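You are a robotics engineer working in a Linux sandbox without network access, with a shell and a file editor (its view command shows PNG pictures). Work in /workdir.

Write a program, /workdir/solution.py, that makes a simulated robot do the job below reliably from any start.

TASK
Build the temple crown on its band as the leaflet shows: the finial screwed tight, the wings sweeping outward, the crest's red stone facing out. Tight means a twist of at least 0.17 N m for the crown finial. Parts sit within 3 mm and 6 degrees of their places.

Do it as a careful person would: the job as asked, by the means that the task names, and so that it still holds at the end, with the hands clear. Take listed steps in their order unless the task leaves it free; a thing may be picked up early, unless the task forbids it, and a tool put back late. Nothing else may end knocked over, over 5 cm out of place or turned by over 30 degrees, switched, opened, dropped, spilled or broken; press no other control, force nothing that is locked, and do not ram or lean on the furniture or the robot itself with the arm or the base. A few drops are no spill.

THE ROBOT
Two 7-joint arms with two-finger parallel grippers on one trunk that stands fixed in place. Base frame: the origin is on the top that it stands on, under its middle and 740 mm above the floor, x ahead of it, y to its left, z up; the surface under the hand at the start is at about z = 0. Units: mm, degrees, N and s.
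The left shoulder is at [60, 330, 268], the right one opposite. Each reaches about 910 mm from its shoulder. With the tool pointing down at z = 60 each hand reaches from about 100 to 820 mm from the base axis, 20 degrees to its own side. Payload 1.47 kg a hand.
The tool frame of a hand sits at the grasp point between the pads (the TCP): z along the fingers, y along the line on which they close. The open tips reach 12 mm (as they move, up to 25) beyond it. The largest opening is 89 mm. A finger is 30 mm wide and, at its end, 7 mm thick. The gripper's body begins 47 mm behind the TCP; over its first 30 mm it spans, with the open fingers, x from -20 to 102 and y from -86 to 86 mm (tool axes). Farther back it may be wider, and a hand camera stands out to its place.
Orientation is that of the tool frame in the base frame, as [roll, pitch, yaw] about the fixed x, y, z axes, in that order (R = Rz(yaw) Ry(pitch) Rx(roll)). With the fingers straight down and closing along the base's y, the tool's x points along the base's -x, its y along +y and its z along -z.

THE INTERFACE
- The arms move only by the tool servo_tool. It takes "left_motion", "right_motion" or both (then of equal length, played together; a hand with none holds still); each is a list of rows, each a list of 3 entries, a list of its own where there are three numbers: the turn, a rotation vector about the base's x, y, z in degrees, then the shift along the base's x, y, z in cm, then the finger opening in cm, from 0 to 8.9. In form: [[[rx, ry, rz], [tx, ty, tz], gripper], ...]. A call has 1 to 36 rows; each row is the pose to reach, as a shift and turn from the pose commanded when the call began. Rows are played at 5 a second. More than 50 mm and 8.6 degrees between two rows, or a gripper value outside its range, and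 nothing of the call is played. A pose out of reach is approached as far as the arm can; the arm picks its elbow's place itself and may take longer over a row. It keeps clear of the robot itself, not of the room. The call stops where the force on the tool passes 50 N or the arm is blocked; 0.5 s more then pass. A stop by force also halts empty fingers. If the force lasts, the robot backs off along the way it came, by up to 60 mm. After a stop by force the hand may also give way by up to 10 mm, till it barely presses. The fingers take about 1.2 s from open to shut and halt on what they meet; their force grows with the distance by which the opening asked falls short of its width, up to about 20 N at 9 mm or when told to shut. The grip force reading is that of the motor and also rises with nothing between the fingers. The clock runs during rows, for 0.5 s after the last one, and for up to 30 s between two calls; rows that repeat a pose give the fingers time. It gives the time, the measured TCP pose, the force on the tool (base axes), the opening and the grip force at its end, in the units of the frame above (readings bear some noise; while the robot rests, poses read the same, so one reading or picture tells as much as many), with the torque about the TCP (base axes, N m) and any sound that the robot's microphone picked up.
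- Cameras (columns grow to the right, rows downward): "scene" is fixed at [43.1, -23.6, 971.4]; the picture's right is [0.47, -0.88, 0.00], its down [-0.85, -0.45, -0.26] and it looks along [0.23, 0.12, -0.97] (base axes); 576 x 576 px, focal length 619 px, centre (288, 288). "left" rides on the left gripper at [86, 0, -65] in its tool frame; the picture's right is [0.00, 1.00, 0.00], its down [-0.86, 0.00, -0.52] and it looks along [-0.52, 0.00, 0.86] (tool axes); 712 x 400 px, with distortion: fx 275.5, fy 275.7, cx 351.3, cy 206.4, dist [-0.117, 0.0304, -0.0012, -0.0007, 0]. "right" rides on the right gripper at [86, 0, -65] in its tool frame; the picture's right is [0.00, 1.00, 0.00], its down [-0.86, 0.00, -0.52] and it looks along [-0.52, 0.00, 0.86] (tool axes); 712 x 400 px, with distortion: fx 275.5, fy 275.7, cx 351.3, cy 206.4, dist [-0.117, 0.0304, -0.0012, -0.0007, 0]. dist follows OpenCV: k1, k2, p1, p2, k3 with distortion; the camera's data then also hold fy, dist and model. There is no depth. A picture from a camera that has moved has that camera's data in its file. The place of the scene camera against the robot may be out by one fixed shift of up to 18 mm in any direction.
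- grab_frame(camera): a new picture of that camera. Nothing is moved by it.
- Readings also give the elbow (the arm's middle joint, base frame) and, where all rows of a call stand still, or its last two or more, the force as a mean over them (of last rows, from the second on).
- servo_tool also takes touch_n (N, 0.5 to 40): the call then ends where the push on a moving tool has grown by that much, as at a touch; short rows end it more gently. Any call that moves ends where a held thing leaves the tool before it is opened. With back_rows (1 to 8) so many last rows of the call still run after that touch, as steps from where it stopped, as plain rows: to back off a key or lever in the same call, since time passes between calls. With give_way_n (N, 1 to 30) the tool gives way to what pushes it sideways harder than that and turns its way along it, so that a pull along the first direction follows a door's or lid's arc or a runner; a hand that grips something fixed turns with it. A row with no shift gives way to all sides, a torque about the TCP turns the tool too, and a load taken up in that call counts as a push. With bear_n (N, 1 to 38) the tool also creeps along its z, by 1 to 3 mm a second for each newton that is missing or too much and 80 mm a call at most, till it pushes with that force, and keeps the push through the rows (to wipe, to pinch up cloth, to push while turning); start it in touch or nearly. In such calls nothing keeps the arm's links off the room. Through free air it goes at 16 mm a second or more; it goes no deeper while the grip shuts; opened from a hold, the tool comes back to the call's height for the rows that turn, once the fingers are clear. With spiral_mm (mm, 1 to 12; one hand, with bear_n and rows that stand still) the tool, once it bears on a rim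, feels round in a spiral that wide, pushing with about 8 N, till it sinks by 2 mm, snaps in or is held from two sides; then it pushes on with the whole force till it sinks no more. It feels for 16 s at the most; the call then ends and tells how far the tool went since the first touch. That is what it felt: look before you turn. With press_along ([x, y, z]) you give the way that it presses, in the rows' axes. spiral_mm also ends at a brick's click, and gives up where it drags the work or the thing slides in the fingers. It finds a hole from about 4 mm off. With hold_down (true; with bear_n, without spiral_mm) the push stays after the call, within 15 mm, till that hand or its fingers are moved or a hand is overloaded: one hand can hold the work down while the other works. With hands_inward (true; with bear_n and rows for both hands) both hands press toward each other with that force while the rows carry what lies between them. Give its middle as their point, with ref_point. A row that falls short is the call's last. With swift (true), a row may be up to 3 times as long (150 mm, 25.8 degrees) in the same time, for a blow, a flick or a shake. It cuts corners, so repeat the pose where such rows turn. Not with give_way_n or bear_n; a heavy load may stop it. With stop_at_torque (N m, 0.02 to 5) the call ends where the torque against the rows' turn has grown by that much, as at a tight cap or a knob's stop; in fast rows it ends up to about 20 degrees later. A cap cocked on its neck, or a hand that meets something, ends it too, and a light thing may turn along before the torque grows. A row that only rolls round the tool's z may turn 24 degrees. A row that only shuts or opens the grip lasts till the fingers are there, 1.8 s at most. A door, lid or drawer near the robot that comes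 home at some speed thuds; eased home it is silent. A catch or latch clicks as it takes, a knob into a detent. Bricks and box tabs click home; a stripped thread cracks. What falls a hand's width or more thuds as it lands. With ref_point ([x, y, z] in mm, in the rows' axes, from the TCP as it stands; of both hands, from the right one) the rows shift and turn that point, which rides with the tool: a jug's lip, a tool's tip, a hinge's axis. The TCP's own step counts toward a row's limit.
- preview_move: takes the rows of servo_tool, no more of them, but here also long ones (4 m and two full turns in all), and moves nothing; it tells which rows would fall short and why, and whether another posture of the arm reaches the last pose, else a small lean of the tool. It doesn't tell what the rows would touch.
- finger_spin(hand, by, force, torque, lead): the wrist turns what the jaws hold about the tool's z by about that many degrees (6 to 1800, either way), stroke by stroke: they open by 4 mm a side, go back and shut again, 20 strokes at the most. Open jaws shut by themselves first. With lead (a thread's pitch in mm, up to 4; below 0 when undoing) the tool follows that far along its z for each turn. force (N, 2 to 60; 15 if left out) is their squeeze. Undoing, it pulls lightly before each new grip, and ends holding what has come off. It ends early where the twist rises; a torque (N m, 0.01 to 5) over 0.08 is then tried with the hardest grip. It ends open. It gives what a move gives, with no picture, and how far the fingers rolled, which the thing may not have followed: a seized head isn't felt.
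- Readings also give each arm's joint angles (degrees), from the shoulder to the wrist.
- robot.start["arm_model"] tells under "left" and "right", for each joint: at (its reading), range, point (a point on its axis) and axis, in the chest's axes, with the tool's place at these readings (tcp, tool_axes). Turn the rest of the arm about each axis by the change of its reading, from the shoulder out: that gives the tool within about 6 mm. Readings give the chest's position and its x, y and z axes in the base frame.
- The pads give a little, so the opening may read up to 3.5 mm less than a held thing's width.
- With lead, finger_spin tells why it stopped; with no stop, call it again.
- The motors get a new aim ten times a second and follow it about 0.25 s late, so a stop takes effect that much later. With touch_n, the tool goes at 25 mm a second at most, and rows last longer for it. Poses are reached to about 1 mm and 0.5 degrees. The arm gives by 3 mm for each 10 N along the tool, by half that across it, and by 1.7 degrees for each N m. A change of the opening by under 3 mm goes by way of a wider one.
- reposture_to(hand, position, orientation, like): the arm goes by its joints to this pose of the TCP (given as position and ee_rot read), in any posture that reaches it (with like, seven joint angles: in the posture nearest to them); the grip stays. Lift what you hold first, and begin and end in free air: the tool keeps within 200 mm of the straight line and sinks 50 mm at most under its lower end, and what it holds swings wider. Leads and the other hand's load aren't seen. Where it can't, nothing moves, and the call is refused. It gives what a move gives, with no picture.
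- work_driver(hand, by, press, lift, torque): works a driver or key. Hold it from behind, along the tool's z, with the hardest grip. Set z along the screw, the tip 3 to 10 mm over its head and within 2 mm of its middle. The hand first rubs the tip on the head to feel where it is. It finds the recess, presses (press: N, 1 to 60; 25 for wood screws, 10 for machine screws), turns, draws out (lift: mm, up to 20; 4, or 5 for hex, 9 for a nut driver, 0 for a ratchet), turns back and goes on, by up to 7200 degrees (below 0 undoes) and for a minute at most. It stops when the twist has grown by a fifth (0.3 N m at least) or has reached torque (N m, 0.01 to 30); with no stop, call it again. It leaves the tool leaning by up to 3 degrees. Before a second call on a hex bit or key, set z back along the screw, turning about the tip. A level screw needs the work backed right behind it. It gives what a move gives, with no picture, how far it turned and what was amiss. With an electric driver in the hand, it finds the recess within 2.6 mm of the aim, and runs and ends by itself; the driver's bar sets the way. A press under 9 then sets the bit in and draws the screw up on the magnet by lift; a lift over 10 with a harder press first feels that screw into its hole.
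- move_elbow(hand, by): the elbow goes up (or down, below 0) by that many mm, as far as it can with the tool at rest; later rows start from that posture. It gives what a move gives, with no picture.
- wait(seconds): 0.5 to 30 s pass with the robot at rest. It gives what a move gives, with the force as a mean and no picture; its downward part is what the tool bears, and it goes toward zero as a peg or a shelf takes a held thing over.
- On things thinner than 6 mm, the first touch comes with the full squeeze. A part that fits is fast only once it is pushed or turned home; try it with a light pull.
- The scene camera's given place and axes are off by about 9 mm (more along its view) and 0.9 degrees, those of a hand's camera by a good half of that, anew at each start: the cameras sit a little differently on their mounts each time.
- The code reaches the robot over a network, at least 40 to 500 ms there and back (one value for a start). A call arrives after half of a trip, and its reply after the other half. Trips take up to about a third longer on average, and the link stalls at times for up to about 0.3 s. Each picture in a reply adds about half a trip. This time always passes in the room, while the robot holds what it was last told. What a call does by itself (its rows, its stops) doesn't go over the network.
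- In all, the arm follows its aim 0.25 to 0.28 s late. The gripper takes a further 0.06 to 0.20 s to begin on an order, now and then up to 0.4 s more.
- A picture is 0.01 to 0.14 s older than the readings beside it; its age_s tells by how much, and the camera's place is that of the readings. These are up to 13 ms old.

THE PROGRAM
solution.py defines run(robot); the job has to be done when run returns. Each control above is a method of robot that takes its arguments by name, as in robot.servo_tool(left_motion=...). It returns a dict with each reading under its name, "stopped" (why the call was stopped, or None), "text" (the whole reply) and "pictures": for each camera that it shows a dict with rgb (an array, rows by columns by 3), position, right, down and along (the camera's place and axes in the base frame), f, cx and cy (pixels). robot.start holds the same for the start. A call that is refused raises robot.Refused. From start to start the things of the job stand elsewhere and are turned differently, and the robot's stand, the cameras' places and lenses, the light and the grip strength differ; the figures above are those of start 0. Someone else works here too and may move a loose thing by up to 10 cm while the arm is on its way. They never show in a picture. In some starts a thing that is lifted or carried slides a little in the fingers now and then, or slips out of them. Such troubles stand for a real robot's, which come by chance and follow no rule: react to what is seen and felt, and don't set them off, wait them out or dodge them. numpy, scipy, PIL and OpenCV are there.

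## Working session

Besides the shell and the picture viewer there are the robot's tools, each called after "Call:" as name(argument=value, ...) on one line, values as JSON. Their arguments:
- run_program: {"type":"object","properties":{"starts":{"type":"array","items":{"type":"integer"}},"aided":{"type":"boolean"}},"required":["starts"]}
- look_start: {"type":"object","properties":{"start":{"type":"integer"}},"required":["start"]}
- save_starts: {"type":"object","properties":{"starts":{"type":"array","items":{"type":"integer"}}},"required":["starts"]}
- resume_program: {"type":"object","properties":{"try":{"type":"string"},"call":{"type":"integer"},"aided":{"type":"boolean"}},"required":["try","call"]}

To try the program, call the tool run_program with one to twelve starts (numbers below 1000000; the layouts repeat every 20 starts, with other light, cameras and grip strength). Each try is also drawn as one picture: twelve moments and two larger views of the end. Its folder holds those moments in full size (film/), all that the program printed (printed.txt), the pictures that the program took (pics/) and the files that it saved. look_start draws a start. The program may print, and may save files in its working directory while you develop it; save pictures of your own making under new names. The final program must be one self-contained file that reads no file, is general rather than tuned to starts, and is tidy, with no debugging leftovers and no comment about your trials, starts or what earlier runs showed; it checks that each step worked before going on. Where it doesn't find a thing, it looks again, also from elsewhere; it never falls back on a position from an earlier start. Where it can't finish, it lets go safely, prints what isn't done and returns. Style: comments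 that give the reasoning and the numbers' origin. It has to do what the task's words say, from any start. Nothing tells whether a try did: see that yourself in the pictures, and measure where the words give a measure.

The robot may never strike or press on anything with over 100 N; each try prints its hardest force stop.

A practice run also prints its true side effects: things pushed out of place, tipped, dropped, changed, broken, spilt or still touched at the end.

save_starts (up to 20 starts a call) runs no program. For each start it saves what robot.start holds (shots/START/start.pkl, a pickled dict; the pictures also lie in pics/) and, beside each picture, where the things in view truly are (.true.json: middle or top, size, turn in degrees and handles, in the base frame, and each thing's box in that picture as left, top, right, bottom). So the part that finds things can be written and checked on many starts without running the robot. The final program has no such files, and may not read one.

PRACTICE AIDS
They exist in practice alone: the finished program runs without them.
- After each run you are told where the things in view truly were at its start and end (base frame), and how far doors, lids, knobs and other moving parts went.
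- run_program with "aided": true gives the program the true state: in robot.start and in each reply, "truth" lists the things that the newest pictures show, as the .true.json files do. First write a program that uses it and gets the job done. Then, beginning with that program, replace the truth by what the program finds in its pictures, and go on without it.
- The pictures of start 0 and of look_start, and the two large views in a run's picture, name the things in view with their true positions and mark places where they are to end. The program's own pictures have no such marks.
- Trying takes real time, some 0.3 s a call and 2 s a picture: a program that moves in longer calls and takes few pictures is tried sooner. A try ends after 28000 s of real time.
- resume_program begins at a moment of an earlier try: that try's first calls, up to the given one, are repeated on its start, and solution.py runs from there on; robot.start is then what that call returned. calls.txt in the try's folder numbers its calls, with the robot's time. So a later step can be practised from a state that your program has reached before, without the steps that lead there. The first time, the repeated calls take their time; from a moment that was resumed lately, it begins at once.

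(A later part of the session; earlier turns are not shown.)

```bash
cd /workdir && cat dev/src/60* dev/src/70*
```

```text
# --------------------------------------------------------------------------- finding things

def likeness(shape, poses, view, others):
    """For poses that differ by a small shift: how much of the shape's outline the picture shows there, 0 to 1."""
    middle = poses[len(poses) // 2]
    points, _, normals, tones = view.expects(shape, middle, others)
    if not len(points):
        return np.zeros(len(poses))
    some = slice(None, None, len(points) // 40 + 1)
    pixels = view.project(points[some] + (place(poses) - place(middle))[:, None])
    across = 2 * view.grain(place(middle)) * normals[some]
    contrast = edge_strength(view.colours(pixels - across), view.colours(pixels + across), tones[some])[1]
    return firmness(contrast / 2).sum(axis=1) / max(len(points[some]), 20)


def best_views(views, point, others, count):
    """Views that show the point from about 200 mm away, and from directions that differ."""
    views = [view for view in views if view.shows(point[None], others)[0]]
    sights, chosen = np.array([place(view.camera) - point for view in views]).reshape(-1, 3), []
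    faults = np.abs(np.log(np.linalg.norm(sights, axis=1) / 200))
    for _ in range(min(count, len(views))):
        best = np.argmin(faults)
        chosen.append(views[best])
        faults += np.exp(-angle_between(sights, sights[best]) / 20)
        faults[best] = np.inf
    return chosen


def search(shape, guesses, doubt, others=(), tries=3, axes=None):
    """The best fit of the shape from the likeliest guesses. A guess is an array of shifted poses with its views."""
    rivals = [(np.zeros(len(poses)), poses, views) for poses, views in guesses if views]
    for k in range(max([len(views) for _, views in guesses], default=0)):
        rivals = sorted([(scores + likeness(shape, poses, views[k % len(views)], others), poses, views)
                         for scores, poses, views in rivals], key=lambda rival: -rival[0].max())
        if k:  # one picture may mislead; from the second on, the worse two thirds drop out with each
            rivals = rivals[:max(len(rivals) // 3, 3 * tries)]
    best = Thing(shape, np.eye(4))
    for scores, poses, views in rivals[:tries]:
        thing = Thing(shape, poses[np.argmax(scores)], doubt, axes)
        fit([thing], views, (4, 3, 2, 1.5), others=others)
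        best = max(best, thing, key=lambda candidate: candidate.support)
    return best


def follow_tab(fan, views, others=()):
    """The fan's disc fits at any spin, so its tab is sought on its own, all round the disc. Turns the fan to suit."""
    hub = fan.pose @ shifted(FAN.solids[0].middle)
    spins = [nudged(fan.pose, hub, np.r_[0, 0, 0, Y * spin]) for spin in range(0, 360, 3)]
    tab = search(FAN_TAB, [(pose[None], views) for pose in spins], (0.1, 0.1, 0.1, 0.1, 2, 0.1), others, axes=hub)
    if tab.support > 0.5:
        fan.pose = tab.pose
    return tab.support > 0.5


def stone_side(pose, stone, beside, views, others):
    """Above 0 if a red stone is at that point of the -y side, below 0 if it is on the far side, 0 if unseen.

    Gold and silver both mirror the red felt, so the stone's redness is weighed against the metal `beside` mm away.
    """
    seen = []
    for side, frame in ((1, pose), (-1, pose @ FLIP)):
        points = moved(frame, stone + np.outer([0, -beside, beside], X))
        for view in views:
            facing = unit(place(view.camera) - points[0]) @ -frame[:3, 1]
            if facing > 0.25 and view.shows(points - frame[:3, 1] * 2, others).all():
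                colours = view.colours(view.project(points))
                green = colours[:, 1] / (colours[:, 0] + 10)
                seen.append(side * (green[1:].min() - green[0] - 0.1) * facing)
    return sum(seen)


# --------------------------------------------------------------------------- what is on the table

FOUND = 0.42  # the share of a thing's edges that has to show: 0.5 to 0.8 do on the thing itself, under 0.4 elsewhere
PART_DOUBT, BAND_DOUBT = (3, 3, 3, 8, 8, 8), (3, 3, 0, 0, 0, 3)


class Table:
    """Where the board, the band and the parts are, as the hand cameras have last shown them."""

    def __init__(self, robot, arms):
        self.robot, self.arms = robot, arms
        self.board = self.band = None
        self.mounted = []  # the steps that are done
        self.loose = []  # the other parts, as far as they were found
        self.holders = []  # (part, pose) of each plate that was seen standing in its holder
        self.scene = None  # the scene camera's view when everything was last accounted for
        self.surveys = 0

    def floors(self):
        """What a fingertip may touch: the table, the board and the band's bed."""
        return [solid.at(self.board.pose) for solid in FLOORS] + [BED.at(self.band.pose)]

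    def surroundings(self):
        return [solid.at(self.board.pose) for solid in SURROUNDINGS] if self.board else []

    def things(self, without=None):
        return [solid for thing in [self.band] + self.loose if thing is not without for solid in thing.solids()]

    def solids(self, without=None):
        """Everything else, which a hand has to keep off."""
        return self.surroundings() + [HOLDER.at(pose) for _, pose in self.holders] + self.things(without)

    def park(self):
        for arm in self.arms:
            arm.park(self.surroundings())

    def views_from(self, arm, aims):
        """Pictures for aims of (target, heading, tilt, distance). The other arm makes way first."""
        if arm.part:
            return []  # the part would be in the way
        arm.partner.park(self.surroundings())
        views = [arm.look_at(np.array(target, float), *way, self.surroundings()) for target, *way in aims]
        return [view for view in views if view]

    def overviews(self):
        """Each arm looks over its half of the table, and at every new survey from a little elsewhere."""
        turn = (0, 30, -30)[self.surveys % 3]
        self.surveys += 1
        return [view for arm in self.arms for view in self.views_from(arm, [
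            ([x, y * arm.outward, 0], turn - heading * arm.outward, tilt, 360)
            for x, y, heading, tilt in ((290, 290, 0, 25), (290, 70, 0, 25), (240, 150, 130, 10))])]

    def orbit(self, arm, target, turns=(-110, 0, 110)):
        """Pictures from round the target; the turns count from the far side as the arm's shoulder sees it."""
        beyond = heading_of(target - arm.shoulder)
        distance = 235 + 40 * (len(self.mounted) > 2 and target[2] > 60)  # the finial makes the crown taller
        return self.views_from(arm, [(target, beyond + turn, -5, distance) for turn in turns])

    def glance(self):
        self.park()
        return View(self.robot.grab_frame(camera="scene")["pictures"]["scene"])

    def changed_spots(self):
        """Where the scene camera shows something new on or beside the board, the largest patch first."""
        now = self.glance()
        # That camera's given place is some 20 mm out; where it seems to show the board tells by how much.
        board = search(BOARD, [(spread(self.board.pose, grid(50, 50, 2)), [now])], (5, 5, 10, 0, 0, 1))
        area = grid(260, 400, 2) + [-50, 0, BOARD_TOP + 10]
        before, after = (cv2.GaussianBlur(view.colours(now.project(moved(board.pose, area))), (0, 0), 1.5)
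                         for view in (self.scene, now))
        changed = np.linalg.norm(after - before, axis=2) > 8 + 0.12 * (after + before).mean(axis=2)
        count, labels = cv2.connectedComponents(cv2.dilate(changed.astype(np.uint8), np.ones((4, 4))))
        patches = sorted((area[changed & (labels == label)] for label in range(1, count)), key=len, reverse=True)
        return [moved(self.board.pose, patch.mean(axis=0))[0] for patch in patches[:4] if len(patch) > 30]

    def survey(self):
        """Finds everything afresh."""
        views = self.overviews()
        if self.band and self.refit_band(views):
            views += self.orbit(self.nearest_arm(place(self.band.pose)), place(self.band.pose) + Z * 70)
        else:
            views += self.find_band(views)
        # From above the plates are seen edge-on; their faces show from before and behind the board.
        middle = moved(self.board.pose, np.array([-45, -200, 45]))[0]
        views += self.views_from(self.nearest_arm(middle), [(middle, 0, -15, 270), (middle, 165, -10, 250)])
        self.find_parts(views)
        self.park()

    def nearest_arm(self, point):
        return min(self.arms, key=lambda arm: np.linalg.norm(arm.shoulder - point))

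    def find_band(self, overviews):
        """Finds board and band and, by them, how the cameras really sit on the hands. Returns the new pictures."""

        def roughly(shape, middles, half, step):
            # Until the cameras are calibrated their pictures disagree by several pixels, so each stands alone.
            found = max((search(shape, [(spread(shifted(middle), grid(half, half, step)), [view]) for middle in middles],
                                (5, 5, 10, 0, 0, 1), tries=2) for view in overviews), key=lambda thing: thing.support)
            if found.support < FOUND:
                raise Trouble(f"the {shape.name} is not to be seen")
            return Thing(shape, shifted(place(found.pose) * [1, 1, 0]), (15, 15, 0, 0, 0, 1))

        self.board = board = self.board or roughly(BOARD, grid(40, 240, 40).reshape(-1, 3) + X * 320, 20, 4)
        band = roughly(band_shape(self.mounted, False), grid(180, 300, 60).reshape(-1, 3) + place(board.pose), 30, 3)
        orbits = [view for arm in self.arms[::-1]
                  for view in self.orbit(arm, place(band.pose) + Z * 70, (-140, -70, 0, 70, 140))]
        views = overviews + orbits
        fit([band, board], views, (24, 16, 12, 8, 5, 3, 2), calibrate=self.arms)
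        shape = band_shape(self.mounted)
        band = search(shape, [(pose[None], orbits[::2]) for pose in band.pose @ all_round(120)], BAND_DOUBT, tries=2)
        # The sockets look nearly the same after half a turn; the stone on the crest's socket tells the front.
        side = stone_side(band.pose, SOCKET_STONE, 7, orbits, band.solids())
        band = Thing(shape, band.pose @ FLIP if side < 0 else band.pose, BAND_DOUBT)
        fit([band, board], views, (3, 2, 1.5, 1.5), calibrate=self.arms)
        if band.support < FOUND or abs(side) < 0.05:
            raise Trouble("the band does not show clearly")
        self.band = band
        return orbits

    def refit_band(self, views, others=()):
        """Follows a small shift of the band. False if the pictures show its place, and it is not there."""
        band = Thing(band_shape(self.mounted), self.band.pose, BAND_DOUBT)
        fit([band], views, (5, 3, 2, 1.5), others=others)
        if band.support > FOUND and apart(band.pose, self.band.pose)[0] > 0.7:  # less is the fit's own scatter
            self.band = band
        return band.support > FOUND or band.exposed < 40

    def rested(self, part, postures, spots):
        """For each posture, the part's poses with its middle over the spots, let down on whatever is there."""
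        spots = spots.reshape(-1, 3) * [1, 1, 0]
        cells = spots.mean(axis=0) + grid(*np.ptp(spots[:, :2], axis=0) / 2 + 70, 2)
        heights = np.zeros(cells.shape[:2])
        for solid in (self.floors() + [HOLDER.at(pose) for _, pose in self.holders]
                      + [solid.at(self.band.pose) for solid in [DRUM] + SOCKET_BODIES]):
            inside = solid.distance(cells + Z * solid.middle[2]) < 0
            heights[inside] = np.maximum(heights[inside], solid.middle[2] + solid.half[2])
        results = []
        for posture in postures:
            points = moved(posture, part.points - part.middle)
            under = np.rint((spots[:, None, :2] + points[:, :2] - cells[0, 0, :2]) / 2).astype(int)
            poses = spread(posture @ shifted(-part.middle), spots)
            poses[:, 2, 3] += (heights[under[..., 0], under[..., 1]] - points[:, 2]).max(axis=1)
            if part.in_holder(posture):
                poses[:, 2, 3] = BOARD_TOP + HOLDER_FLOOR
            results.append(poses)
        return results

    def find_parts(self, views):
        """Looks for every part not on the band yet: where it last was, then standing anywhere, then fallen."""
        missing, earlier, spots = [part for part, _ in STEPS[len(self.mounted):]], self.loose, []
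        self.loose = []

        def accept(thing, seen_in, needed):
            if thing.support > needed and self.add(thing, seen_in):
                missing.remove(thing.shape)
                return True
            return False

        if thing := self.find_at_seat(views):
            self.loose.append(thing)
            missing.pop(0)
        # A fallen part can look a little like a standing one, so from afar only a good fit counts.
        for thing in earlier:
            if thing.shape in missing and thing.pose[2, 2] > 0.9:
                accept(self.best_fit(thing.shape, [thing.pose[None]], views), views, FOUND + 0.1)
        tiles = moved(self.board.pose, grid(199.5, 285, 57).reshape(-1, 3) - 55 * X)  # the board and the mat before it
        for part in list(missing):
            thing = self.best_fit(part, [poses for tile in tiles
                                         for poses in self.rested(part, part.standing(), grid(27, 27, 3) + tile)], views)
            if not accept(thing, views, FOUND + 0.1):
                spots.append(thing.middle)
        if missing and self.scene:
            spots = self.changed_spots() + [thing.middle for thing in earlier if thing.shape in missing] + spots
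        while missing and spots:
            spot = spots[0] * [1, 1, 0] + Z * 25
            spots = [other for other in spots if np.linalg.norm((other - spot)[:2]) > 20]
            near = self.orbit(arm := self.nearest_arm(spot), spot, (-135, -45, 45, 135))
            if len(near) < 4:
                near += self.orbit(arm.partner, spot, (-90, 0, 90))
            for part in list(missing) * bool(near):
                accept(self.best_fit(part, self.rested(part, part.tumbled(), grid(24, 24, 3) + spot), near, 60),
                       near, FOUND)

    def best_fit(self, part, guesses, views, tries=6):
        others = self.things()
        near = functools.cache(lambda *spot: best_views(views, np.array(spot), [], 6))
        guesses = [poses[clearance(moved(poses, part.middle), others, far=10.0) > 3] for poses in guesses]
        guesses = [(poses, near(*moved(poses[len(poses) // 2], part.middle)[0].round(-1)))
                   for poses in guesses if len(poses)]
        return search(part, guesses, PART_DOUBT, others, tries)

    def add(self, thing, views):
        """Lists the thing as loose, unless it is a known thing over again or its stone does not show."""
        part, others = thing.shape, self.things()
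        if min(solid.distance(thing.middle) for solid in others) < 3:
            return False
        if part is CREST:
            side = stone_side(thing.pose, CREST_STONE, 9, views, others)
            if abs(side) < 0.02:
                return False
            thing.pose = thing.pose @ FLIP if side < 0 else thing.pose
        if not part.flat:  # of all its spins, the one that has its y level
            axis = thing.pose[:3, 2]
            thing.pose = shifted(place(thing.pose)) @ turned(Z * heading_of(axis)) @ turned(Y * angle_between(axis, Z))
        self.loose.append(thing)
        if part.in_holder(thing.pose) and all(apart(thing.pose, pose)[0] > 20 for _, pose in self.holders):
            self.holders.append((part, shifted(place(thing.pose)) @ turned(Z * heading_of(thing.pose[:3, 0]))))
        return True

    def find_at_seat(self, views):
        """The part of the next step if it is on the band at or a little above its seat, else None."""
        part, seat = STEPS[len(self.mounted)]
        others = [solid for solid in self.band.solids() if solid.half[0] > 3]  # the rod is inside the part
        seat = self.band.pose @ seat
        # A plate has play in its socket, and can lean by 3 degrees.
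        guesses = [spread(seat @ turned(X * lean), np.outer(np.arange(0, 12, 1.5), Z))
                   for lean in ((0, 2.5, -2.5) if part.flat else (0,))]
        near = best_views(views, moved(seat, part.middle)[0] + Z * 20, [], 6)
        thing = search(part, [(poses, near) for poses in guesses], (1, 1, 3, 3, 3, 3), others, axes=seat)
        if part is CREST and stone_side(thing.pose, CREST_STONE, 9, views, others) < -0.05:
            thing.pose = thing.pose @ FLIP
        return thing if thing.support > FOUND else None

    def free_spots(self):
        """The two roomiest places on the felt."""
        spots = moved(self.board.pose, grid(80, 200, 20).reshape(-1, 3) + Z * BOARD_TOP)
        room = clearance(spots[:, None], self.solids() + [BED.at(self.band.pose)], far=120.0)
        first = spots[np.argmax(room)]
        return np.array([first, spots[np.argmax(room * (np.linalg.norm(spots - first, axis=1) > 100))]])

    def rests(self, part):
        """Poses in which the part could be left: those standing, and those lying."""
        spots = self.free_spots()
        if not part.flat:
            return [np.vstack(self.rested(part, postures, spots))
                    for postures in (all_round(1), all_round(8, turned(Y * 90)))]
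        holders = [pose @ turn for kind, pose in self.holders for turn in (np.eye(4), FLIP)
                   if (kind is FAN) == (part is FAN)  # the fan's tab is wider than the others
                   and all(np.linalg.norm(thing.middle - place(pose)) > 52 for thing in self.loose)]
        return [np.reshape(holders, (-1, 4, 4)),
                np.vstack(self.rested(part, [*all_round(6, turned(X * 90)), *all_round(6, turned(-X * 90))], spots))]
```

```bash
cd /workdir && cat dev/src/80*
```

```text
# --------------------------------------------------------------------------- the job

TRIES = 12  # for each step
TIGHT = 0.25  # N m: the 0.17 asked for, and a margin for the wrist sensor's noise of about 0.05

Plan = collections.namedtuple("Plan", "score arm thing spin grips grip")


def persist(action, tries):
    """Calls the action with the number of the try until it meets no trouble. False if it always does."""
    for number in range(tries):
        try:
            action(number)
            return True
        except Trouble as trouble:
            print(f"Trouble: {trouble}")
    return False


def backed(tool, distance):
    """The tool's pose after it has slid upward in the plane of its pads."""
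    return shifted(unit(Z - tool[:3, 1] * tool[2, 1]) * distance) @ tool


class Builder:
    """Carries the parts to their seats."""

    def __init__(self, robot):
        self.arms = left, right = Arm(robot, "left"), Arm(robot, "right")
        left.partner, right.partner = right, left
        self.table = Table(robot, (right, left))

    def options(self, arm, thing, grips, goals):
        """A plan for each of the grips with which the arm can pick the thing up and bring it to one of the goals."""
        spins, solids, floors = thing.shape.spins, self.table.solids(without=thing), self.table.floors()

        def merits(tools, usable, *openings):
            # The hand comes from above, so its fingers must be within 30 degrees of level with each other.
            usable = usable & (np.abs(tools[..., 2, 1]) < 0.5)
            result = np.full(usable.shape, -np.inf)
            result[usable] = arm.merit(tools[usable], hand_points(*openings), solids, floors)
            return result - 8 * np.abs(tools[..., 2, 1])

        picks, places = thing.pose @ spins[None] @ grips.poses[:, None], goals[None] @ grips.poses[:, None]
        downward = places[..., 2, 2] < -0.2
        at_pick = merits(picks, (picks[..., 2, 2] < -0.4) & downward.any(axis=1)[:, None], grips.approach, grips.width)
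        at_goal = merits(places, downward & np.isfinite(at_pick.max(axis=1))[:, None], grips.width)
        scores = at_pick.max(axis=1) + at_goal.max(axis=1) - grips.costs
        return [Plan(scores[k], arm, thing, spins[np.argmax(at_pick[k])], grips, grips.poses[k])
                for k in np.flatnonzero(np.isfinite(scores))]

    def plan(self, things, goals):
        """The best way to get one of the things to one of the goals with one grip; None if there is none."""
        part = things[0].shape
        for choice in (part.grips, part.pinches) * bool(len(goals)):
            plans = [plan for arm, thing, grips in itertools.product(self.arms, things, choice)
                     for plan in self.options(arm, thing, grips, goals)]
            if plans:
                return max(plans, key=lambda plan: plan.score)
        return None

    def pick(self, plan):
        _, arm, thing, spin, grips, grip = plan
        part, table = thing.shape, self.table
        tool = thing.pose @ spin @ grip
        lift = moved(thing.pose, part.points)[:, 2].max() + 8 - moved(tool, hand_points(grips.width))[:, 2].min()
        arm.travel(raised(backed(tool, 12), lift), table.surroundings())
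        # It may have been moved since it was last seen.
        seen = Thing(part, thing.pose, (2, 2, 0.1, 0.3, 0.3, 2))
        fit([seen], [arm.look()], (4, 3, 2, 1.5), others=table.things(without=thing))
        if seen.support < (0.25 if part.flat else FOUND):
            raise Trouble(f"the {part.name} is no longer where it was")
        tool = seen.pose @ spin @ grip
        arm.set_opening(grips.approach)
        arm.settle(raised(backed(tool, 12), lift))
        arm.play(straight(arm.pose, backed(tool, 12), 10) + [backed(tool, 6)], touch_n=6)
        if not arm.stopped:
            arm.settle(backed(tool, 4))
            arm.glide(tool, touch_n=6)
        if place(arm.pose)[2] > place(tool)[2] + 3:
            arm.missed.append(tool)
            raise Trouble(f"the hand met something on its way down to the {part.name}")
        arm.settle(tool, 0.4)
        arm.part, arm.grips, arm.held = part, grips, inverse(arm.pose) @ seen.pose @ spin
        arm.held[1, 3] = inverse(grip)[1, 3]  # the fingers centre it
        arm.set_opening(0)
        if not (arm.holds() and -4 < arm.width - grips.width < 3):  # the pads give by up to 3.5 mm
            self.release(arm)
            raise Trouble(f"the fingers did not close properly on the {part.name}")
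        table.loose.remove(thing)
        arm.glide(raised(arm.pose, 25), 6)
        if arm.stopped or not arm.holds():
            raise Trouble(f"the {part.name} did not come up with the hand")

    def measure_hold(self, arm, views):
        """Finds the part between the fingers. It can only have slid and swivelled in the plane of the pads."""
        part, tool = arm.part, arm.pose
        pads = tool @ shifted(Z * (fingertip(arm.grips.width) - 8))
        slides = grid(24, 24, 2)[..., [0, 2, 1]] @ tool[:3, :3].T
        guesses = [(spread(nudged(tool @ arm.held, pads, np.r_[0, 0, 0, Y * swivel]), slides), views)
                   for swivel in range(-63, 64, 7)]
        slid = search(part, guesses, (3, 0.5, 3, 1, 5, 1), tries=6, axes=pads)
        # The pick gave its place more exactly than a search can, so it has slid only if that fits clearly better.
        seen = Thing(part, tool @ arm.held, (0.4, 0.2, 0.4, 0.5, 1.5, 0.5), pads)
        fit([seen], views, (3, 2, 1.5))
        if seen.support < 0.85 * slid.support:
            seen = slid
        if seen.support < 0.3:
            raise Trouble(f"the {part.name} does not show clearly in the hand")
        arm.held = inverse(tool) @ seen.pose

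    def show(self, arm, turn):
        """A hand's own camera cannot tell depth and sees some plates edge-on, so the other hand's camera looks too."""
        part, around, toward = arm.part, self.table.surroundings(), arm.partner.outward
        # The other hand is to see a plate's face, and a turned part between the fingers.
        ways = list(itertools.product((60, 0, 120), (0, 180), (0, 25, -25)))
        poses = np.array([shifted([330, -y * toward, 230]) @ turned(Z * (side + skew + 90 * (not part.flat)))
                          for y, side, skew in ways])
        tools = poses @ inverse(arm.held)
        merits = arm.merit(tools, hand_points(arm.width), around) + 4 * tools[:, 1, 2] * toward
        best = np.argmax(merits - np.abs(np.array(ways)[:, 2]) / 25 - np.arange(len(ways)) / 20)
        arm.travel(tools[best], around)
        view = arm.partner.look_at(moved(poses[best], Z * 20)[0], 90 * toward + ways[best][2] + turn, -45, 200, around)
        views = [view] if view else []
        if arm.grips.width > PLATE:
            views.append(arm.look())
        arm.partner.park(around)
        if not views or not arm.holds():
            raise Trouble(f"the {part.name} is not to be seen in the hand")
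        self.measure_hold(arm, views)

    def bring(self, arm, goals, height, turn=0):
        """Brings the held part to a height above the goal that suits its real hold best. Returns that goal's number."""
        table = self.table
        self.show(arm, turn)
        tools = goals @ inverse(arm.held)
        # A light touch of the fingers does no harm, since the part goes down by feel.
        merits = arm.merit(tools, hand_points(arm.width), table.solids(), table.floors(), slack=2.5)
        best = np.argmax(merits - 8 * np.abs(tools[:, 2, 1]))
        if not np.isfinite(merits[best]):
            raise Trouble(f"there is no room for the hand as it holds the {arm.part.name}")
        arm.travel(raised(tools[best], height), table.surroundings())
        return best

    def insert(self, arm, goal, depth):
        """Lowers the part to its goal by touch. For the last `depth` mm it runs in a slot or on the rod."""
        part, tool = arm.part, goal @ inverse(arm.held)

        def height():
            return place(arm.pose)[2] - place(tool)[2]

        arm.glide(raised(tool, depth + 4), 10, touch_n=5)
        if arm.stopped:
            raise Trouble(f"the {part.name} met something above its place")
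        arm.settle(raised(tool, depth + 3))
        arm.glide(raised(tool, max(depth - 8, -4)), 2, touch_n=4)
        if depth and height() > depth - 2.2 and arm.holds():
            arm.rows(still(0, 2), bear_n=8, spiral_mm=3, press_along=[0, 0, -1])
            if height() > depth - 2.8:
                raise Trouble(f"the {part.name} did not go in")
        if depth > 8 and height() > 0.5 and arm.holds():
            arm.glide(raised(arm.pose, -height() - 4), 4, touch_n=7)
        # A tier that the fingers keep just off its seat slides down the rod by itself.
        if not -3.3 < height() < (3 if part.flat else 10) or not arm.holds():
            raise Trouble(f"the {part.name} did not come to rest at its place")

    def release(self, arm):
        arm.part = None
        arm.set_opening(arm.grips.release)
        arm.glide(backed(arm.pose, 30), 10, touch_n=8)

    def seat(self, arm, seats):
        """Puts the held part on the band, in one of the equivalent seats."""
        table = self.table
        depth = (SOCKET_TOP if arm.part.flat else ROD_TOP) - seats[0, 2, 3]
        for turn in (0, 20, -20):
            try:
                best = self.bring(arm, table.band.pose @ seats, depth + 25, turn)
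                if not table.refit_band([arm.look()], arm.load_solids()) and not turn:
                    table.find_band(table.overviews())
                    raise Trouble("the band did not show where it had been")
                self.insert(arm, table.band.pose @ seats[best], depth)
                return self.release(arm)
            except Trouble:
                if turn < 0 or not arm.holds():
                    raise

    def put_down(self, arm, rests):
        depths = [HOLDER.high[2] * arm.part.in_holder(rest) for rest in rests]
        best = self.bring(arm, rests, 40)
        self.insert(arm, rests[best], depths[best])
        self.release(arm)

    def tighten(self, finial):
        """Screws the finial down from straight above, with the fingers centred on the rod. Returns the arm."""
        table, grips = self.table, FINIAL.grips[0]
        tools = raised(table.band.pose, place(finial.pose)[2]) @ all_round(24, grips.poses[0])
        points, solids = hand_points(grips.approach), table.solids(without=finial)
        table.park()
        # The wrist needs room to roll both ways.
        merits = [arm.merit(tools, points, solids) - np.abs(arm.chain.solve(tools)[0][:, 6]) / 30 for arm in self.arms]
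        which, best = np.unravel_index(np.argmax(merits), np.shape(merits))
        arm, tool = self.arms[which], tools[best]
        arm.travel(raised(tool, 60), table.surroundings())
        if not table.refit_band([arm.look()], finial.solids()):
            raise Trouble("the band is no longer where it was")
        tool[:2, 3] = place(table.band.pose)[:2]
        arm.set_opening(grips.approach)
        arm.glide(raised(tool, 3), 10, touch_n=5)
        if arm.stopped:
            raise Trouble("the hand met something on its way down to the finial")
        arm.settle(tool)
        for _ in range(6):  # one call lasts for about a third of the thread
            arm.call("finger_spin", hand=arm.side, by=1800, force=15, torque=TIGHT, lead=THREAD_PITCH)
            if arm.stopped:
                break
        tight = "torque asked for" in str(arm.stopped)
        arm.set_opening(grips.approach)
        arm.glide(raised(arm.pose, 45), 10, touch_n=8)
        if not tight:
            raise Trouble("the finial did not come tight")
        return arm

    def check_seat(self, arm):
        """Looks at the part just put on the band, and lists it as loose there."""
        table = self.table
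        part, _ = STEPS[len(table.mounted)]
        views = table.orbit(arm, place(table.band.pose) + Z * 70)
        thing = table.find_at_seat(views) if table.refit_band(views) else None
        if thing is None:
            raise Trouble(f"the {part.name} is not to be seen on the band")
        table.loose = [other for other in table.loose if apart(other.pose, thing.pose)[0] > 15] + [thing]

    def seated(self, part, seat, above=0):
        """The loose thing that is within 2.5 mm and 5 degrees of the seat, or up to so much higher; else None."""
        for thing in self.table.loose:
            offset = inverse(self.table.band.pose @ seat) @ thing.pose
            distance = np.linalg.norm(place(offset) - Z * np.clip(offset[2, 3], 0, above))
            angle = np.linalg.norm(turn_of(offset)) if part.flat else angle_between(offset[:3, 2], Z)
            if thing.shape is part and distance < 2.5 and angle < 5:
                return thing
        return None

    def step(self, part, seat):
        """One try at a step, from what the table was last seen to hold."""
        table, thread = self.table, THREAD_LENGTH * (part is FINIAL)
        if not self.seated(part, seat, 1.2 * thread):
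            things = [thing for thing in table.loose if thing.shape is part]
            if not things:
                raise Trouble(f"the {part.name} is not to be seen")
            table.park()
            if len(table.loose) + len(table.mounted) == len(STEPS):
                table.scene = table.glance()
            seats = raised(seat, thread) @ (all_round(2) if part is FAN else part.spins)  # the fan has no front
            plan = self.plan(things, table.band.pose @ seats)
            if plan is None:
                self.detour(things, table.band.pose @ seats)
                raise Trouble(f"the {part.name} had to be put down for a new grip")
            self.pick(plan)
            self.seat(plan.arm, seats)
            self.check_seat(plan.arm)
        if thread and (finial := self.seated(part, seat, 1.2 * thread)):
            self.check_seat(self.tighten(finial))
        thing = self.seated(part, seat)
        if thing is None:
            raise Trouble(f"the {part.name} is not at its place")
        table.loose.remove(thing)
        table.mounted.append((part, seat))
        table.band.shape = band_shape(table.mounted)

    def detour(self, things, goals):
        """No one grip takes the part from where it is to its seat, so it goes to a rest that brings it nearer."""
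        part = things[0].shape
        for rests in self.table.rests(part):
            rests = np.reshape([rest @ spin for rest in rests if self.plan([Thing(part, rest)], goals)
                                for spin in part.spins], (-1, 4, 4))
            if plan := self.plan(things, rests):
                self.pick(plan)
                return self.put_down(plan.arm, rests)
            goals = np.vstack([goals, rests])
        raise Trouble(f"no hand can get the {part.name} to its place")

    def let_go(self, arm):
        """Puts the held part down, standing if possible, and failing that by touch alone on a free spot."""
        part, table = arm.part, self.table
        for rests in table.rests(part):
            if arm.holds() and len(rests):
                persist(lambda _: self.put_down(arm, np.vstack([rest @ part.spins for rest in rests])), 1)
        if arm.holds():
            spot = min(table.free_spots(), key=lambda spot: np.linalg.norm(spot - arm.shoulder))
            tool = shifted(spot) @ pointing(heading_of(spot - arm.shoulder), 0)
            arm.travel(raised(tool, 120), table.surroundings())
            arm.glide(tool, 5, touch_n=4)
            self.release(arm)

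    def clear_hands(self):
        for arm in self.arms:
            if arm.holds():
                self.let_go(arm)
            arm.part = None
        for arm in self.arms:
            arm.park(self.table.surroundings())
            arm.set_opening(FULL_OPENING)

    def mount(self, part, seat):
        """Tries the step until it is done. After any trouble, nothing is taken to be where it was."""

        def attempt(number):
            if number or not self.table.mounted:
                self.clear_hands()
                self.table.survey()
            self.step(part, seat)

        return persist(attempt, TRIES)


def run(robot):
    builder = Builder(robot)
    for part, seat in STEPS:
        if not builder.mount(part, seat):
            break
    if not persist(lambda _: builder.clear_hands(), 3):
        print("Not done: the hands are not clear")
    undone = [part.name for part, _ in STEPS[len(builder.table.mounted):]]
    print("Not done: " + ", ".join(undone) if undone else "The crown is built.")
```

```bash
cd /workdir && cat dev/sub.py dev/lg dev/p1.py dev/u0.py dev/fl.py; ls; ls tries 2>/dev/null | tail
```

```text
def sub(f,a,b):
    import glob
    p=glob.glob('/workdir/dev/src/'+f+'*')[0] if not f.startswith('/') else f; s=open(p).read(); assert s.count(a)==1,(f,s.count(a),a); open(p,'w').write(s.replace(a,b))
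#!/bin/bash
cut -c1-${W:-230} /workdir/runs/$1/log.txt | grep -v "${V:-  found\|refit True\|touch_n.*| .*touch}"
exec(open('/workdir/dev/off.py').read())
import json
class R: pass
def truth(k):
    T={}
    for f in glob.glob(f'/workdir/shots/{k}/**/*scene*.true.json',recursive=True):
        j=json.load(open(f)); j=j if isinstance(j,list) else j.get('things') or j.get('truth')
        for t in j: T.setdefault(t['name'],[]).append(t)
    return T
def setup(k,bandpose=None):
    r=R(); r.start=pickle.load(open(f'/workdir/shots/{k}/start.pkl','rb')); b=Builder(r); T=truth(k); tb=b.table
    for a in b.arms:
        g=shifted(a.shoulder*[1,1,0]+[170,440*a.outward,290])@pointing(30*a.outward,0)
        a.reply=dict(a.reply); a.reply[a.side+'_position']=place(g); a.reply[a.side+'_ee_rot']=Rotation.from_matrix(g[:3,:3]).as_euler('xyz',degrees=True); a.reply[a.side+'_joint angles']=a.chain.solve(g[None])[0][0]
    t=T['bedded crown band'][0]; tb.band=Thing(BAND,shifted([*t['centre'][:2],0])@turned(Z*t['yaw']) if bandpose is None else bandpose); tb.board=Thing(BOARD,shifted([*T['red work board'][0]['centre'][:2],0]))
    for n,p in NM.items():
        for t in T[n]:
            P=shifted(t['centre'])@turned(-Y*t.get('tilt',0))@turned(Z*t['yaw']*p.flat)@shifted(-p.middle)
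            tb.loose.append(Thing(p,P))
            if p.flat: tb.holders.append((p,P))
    return b
def goals(tb,part,seat): return tb.band.pose@raised(seat,THREAD_LENGTH*(part is FINIAL))@(all_round(2) if part is FAN else part.spins)
def simulate(b,steps=range(8)):
    tb=b.table; out=''
    for i,(part,seat) in enumerate(STEPS):
        t0=time.time(); p=None
        if i in steps:
          p=b.plan([t for t in tb.loose if t.shape is part],goals(tb,part,seat))
          if p is None: out+=' | NONE '+part.name
          else:
            sc,arm,th,spin,G,g=p
            out+=' | %s%s%s w%.0f t%+.0f %.0f %.0fs'%('P' if G in part.pinches else '',arm.side[0],'',G.width,np.degrees(np.arctan2(g[2,0 if G.width<5 or not part.flat else 1],-g[2,2])),sc,time.time()-t0)
        tb.loose.remove(p.thing if p else [t for t in tb.loose if t.shape is part][0]); tb.mounted.append((part,seat)); tb.band.shape=band_shape(tb.mounted)
    return out
if __name__=='__main__' and sys.argv[0].endswith('p1.py'):
    for k in range(int(sys.argv[1]),20,2): print('%2d'%k,simulate(setup(k)),flush=True)
exec(open('/workdir/dev/p1.py').read())
b=setup(0); tb=b.table
tb.loose=[t for t in tb.loose if t.shape not in (LARGE,MEDIUM)]; tb.mounted=STEPS[:2]; tb.band.shape=band_shape(tb.mounted)
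t=[t for t in tb.loose if t.shape is SMALL][0]; print(t.pose); G=goals(tb,*STEPS[2])
print(tb.free_spots())
for rests in tb.rests(SMALL):
    R=np.reshape([r@s for r in rests for s in SMALL.spins],(-1,4,4)); t0=time.time()
    p=b.plan([t],R); print(len(R),p and (p.score,p.arm.side,p.grip),time.time()-t0)
g=SMALL.pinches[0]
for k,P in enumerate(g.poses):
    tl=round(np.degrees(np.arctan2(P[2,0],-P[2,2])))
    if tl in(-135,-150,150):
        T=R@P; ok=(T[:,2,2]<-.2)&(abs(T[:,2,1])<.5); a=b.arms[0]; pts=hand_points(g.width); j,sp=a.chain.solve(T[ok])
        print(tl,place(P),ok.sum(),'floor',a.room(T[ok],j,pts,tb.floors()).max().round(1),'room',a.room(T[ok],j,pts,tb.solids(without=t)).max().round(1),[np.isfinite(a.merit(T[ok],pts,tb.solids(without=t),tb.floors())).sum() for a in b.arms])
exec(open('/workdir/dev/p1.py').read())
def fallen(run,ks,part,spot,mounted):
    V,tb0=trace(run); b=setup(int(run.split('start')[1])%20); tb=b.table
    tb.band=tb0.band; tb.board=tb0.board; tb.mounted=STEPS[:mounted]; tb.band.shape=band_shape(tb.mounted); tb.loose=[]
    near=[V[k] for k in ks]; spot=np.array([*spot,25.])
    t=tb.best_fit(part,tb.rested(part,part.tumbled(),grid(24,24,3)+spot),near,60)
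    return b,near,t
if __name__=='__main__' and sys.argv[0].endswith('fl.py'):
    ims=[]; out={}
    for run,ks,part,spot,m in [('023_start7',range(164,168),CREST,(375,-229),7),('023_start16',range(108,112),FAN,(368,-218),4),('023_start16',range(193,197),WING,(283,-225),5)]:
        b,near,t=fallen(run,ks,part,spot,m); print(t.middle,t.support,t.pose[:3,1]); out[part.name]=t.pose
        ims+=[draw(v,[t],(t.middle,65),size=380) for v in near]
    save('fl',ims,4); pickle.dump(out,open('/workdir/dev/fl.pkl','wb'))
dev
mont.py
pics
runs
shots
solution.py
start0
tab.py
view
```

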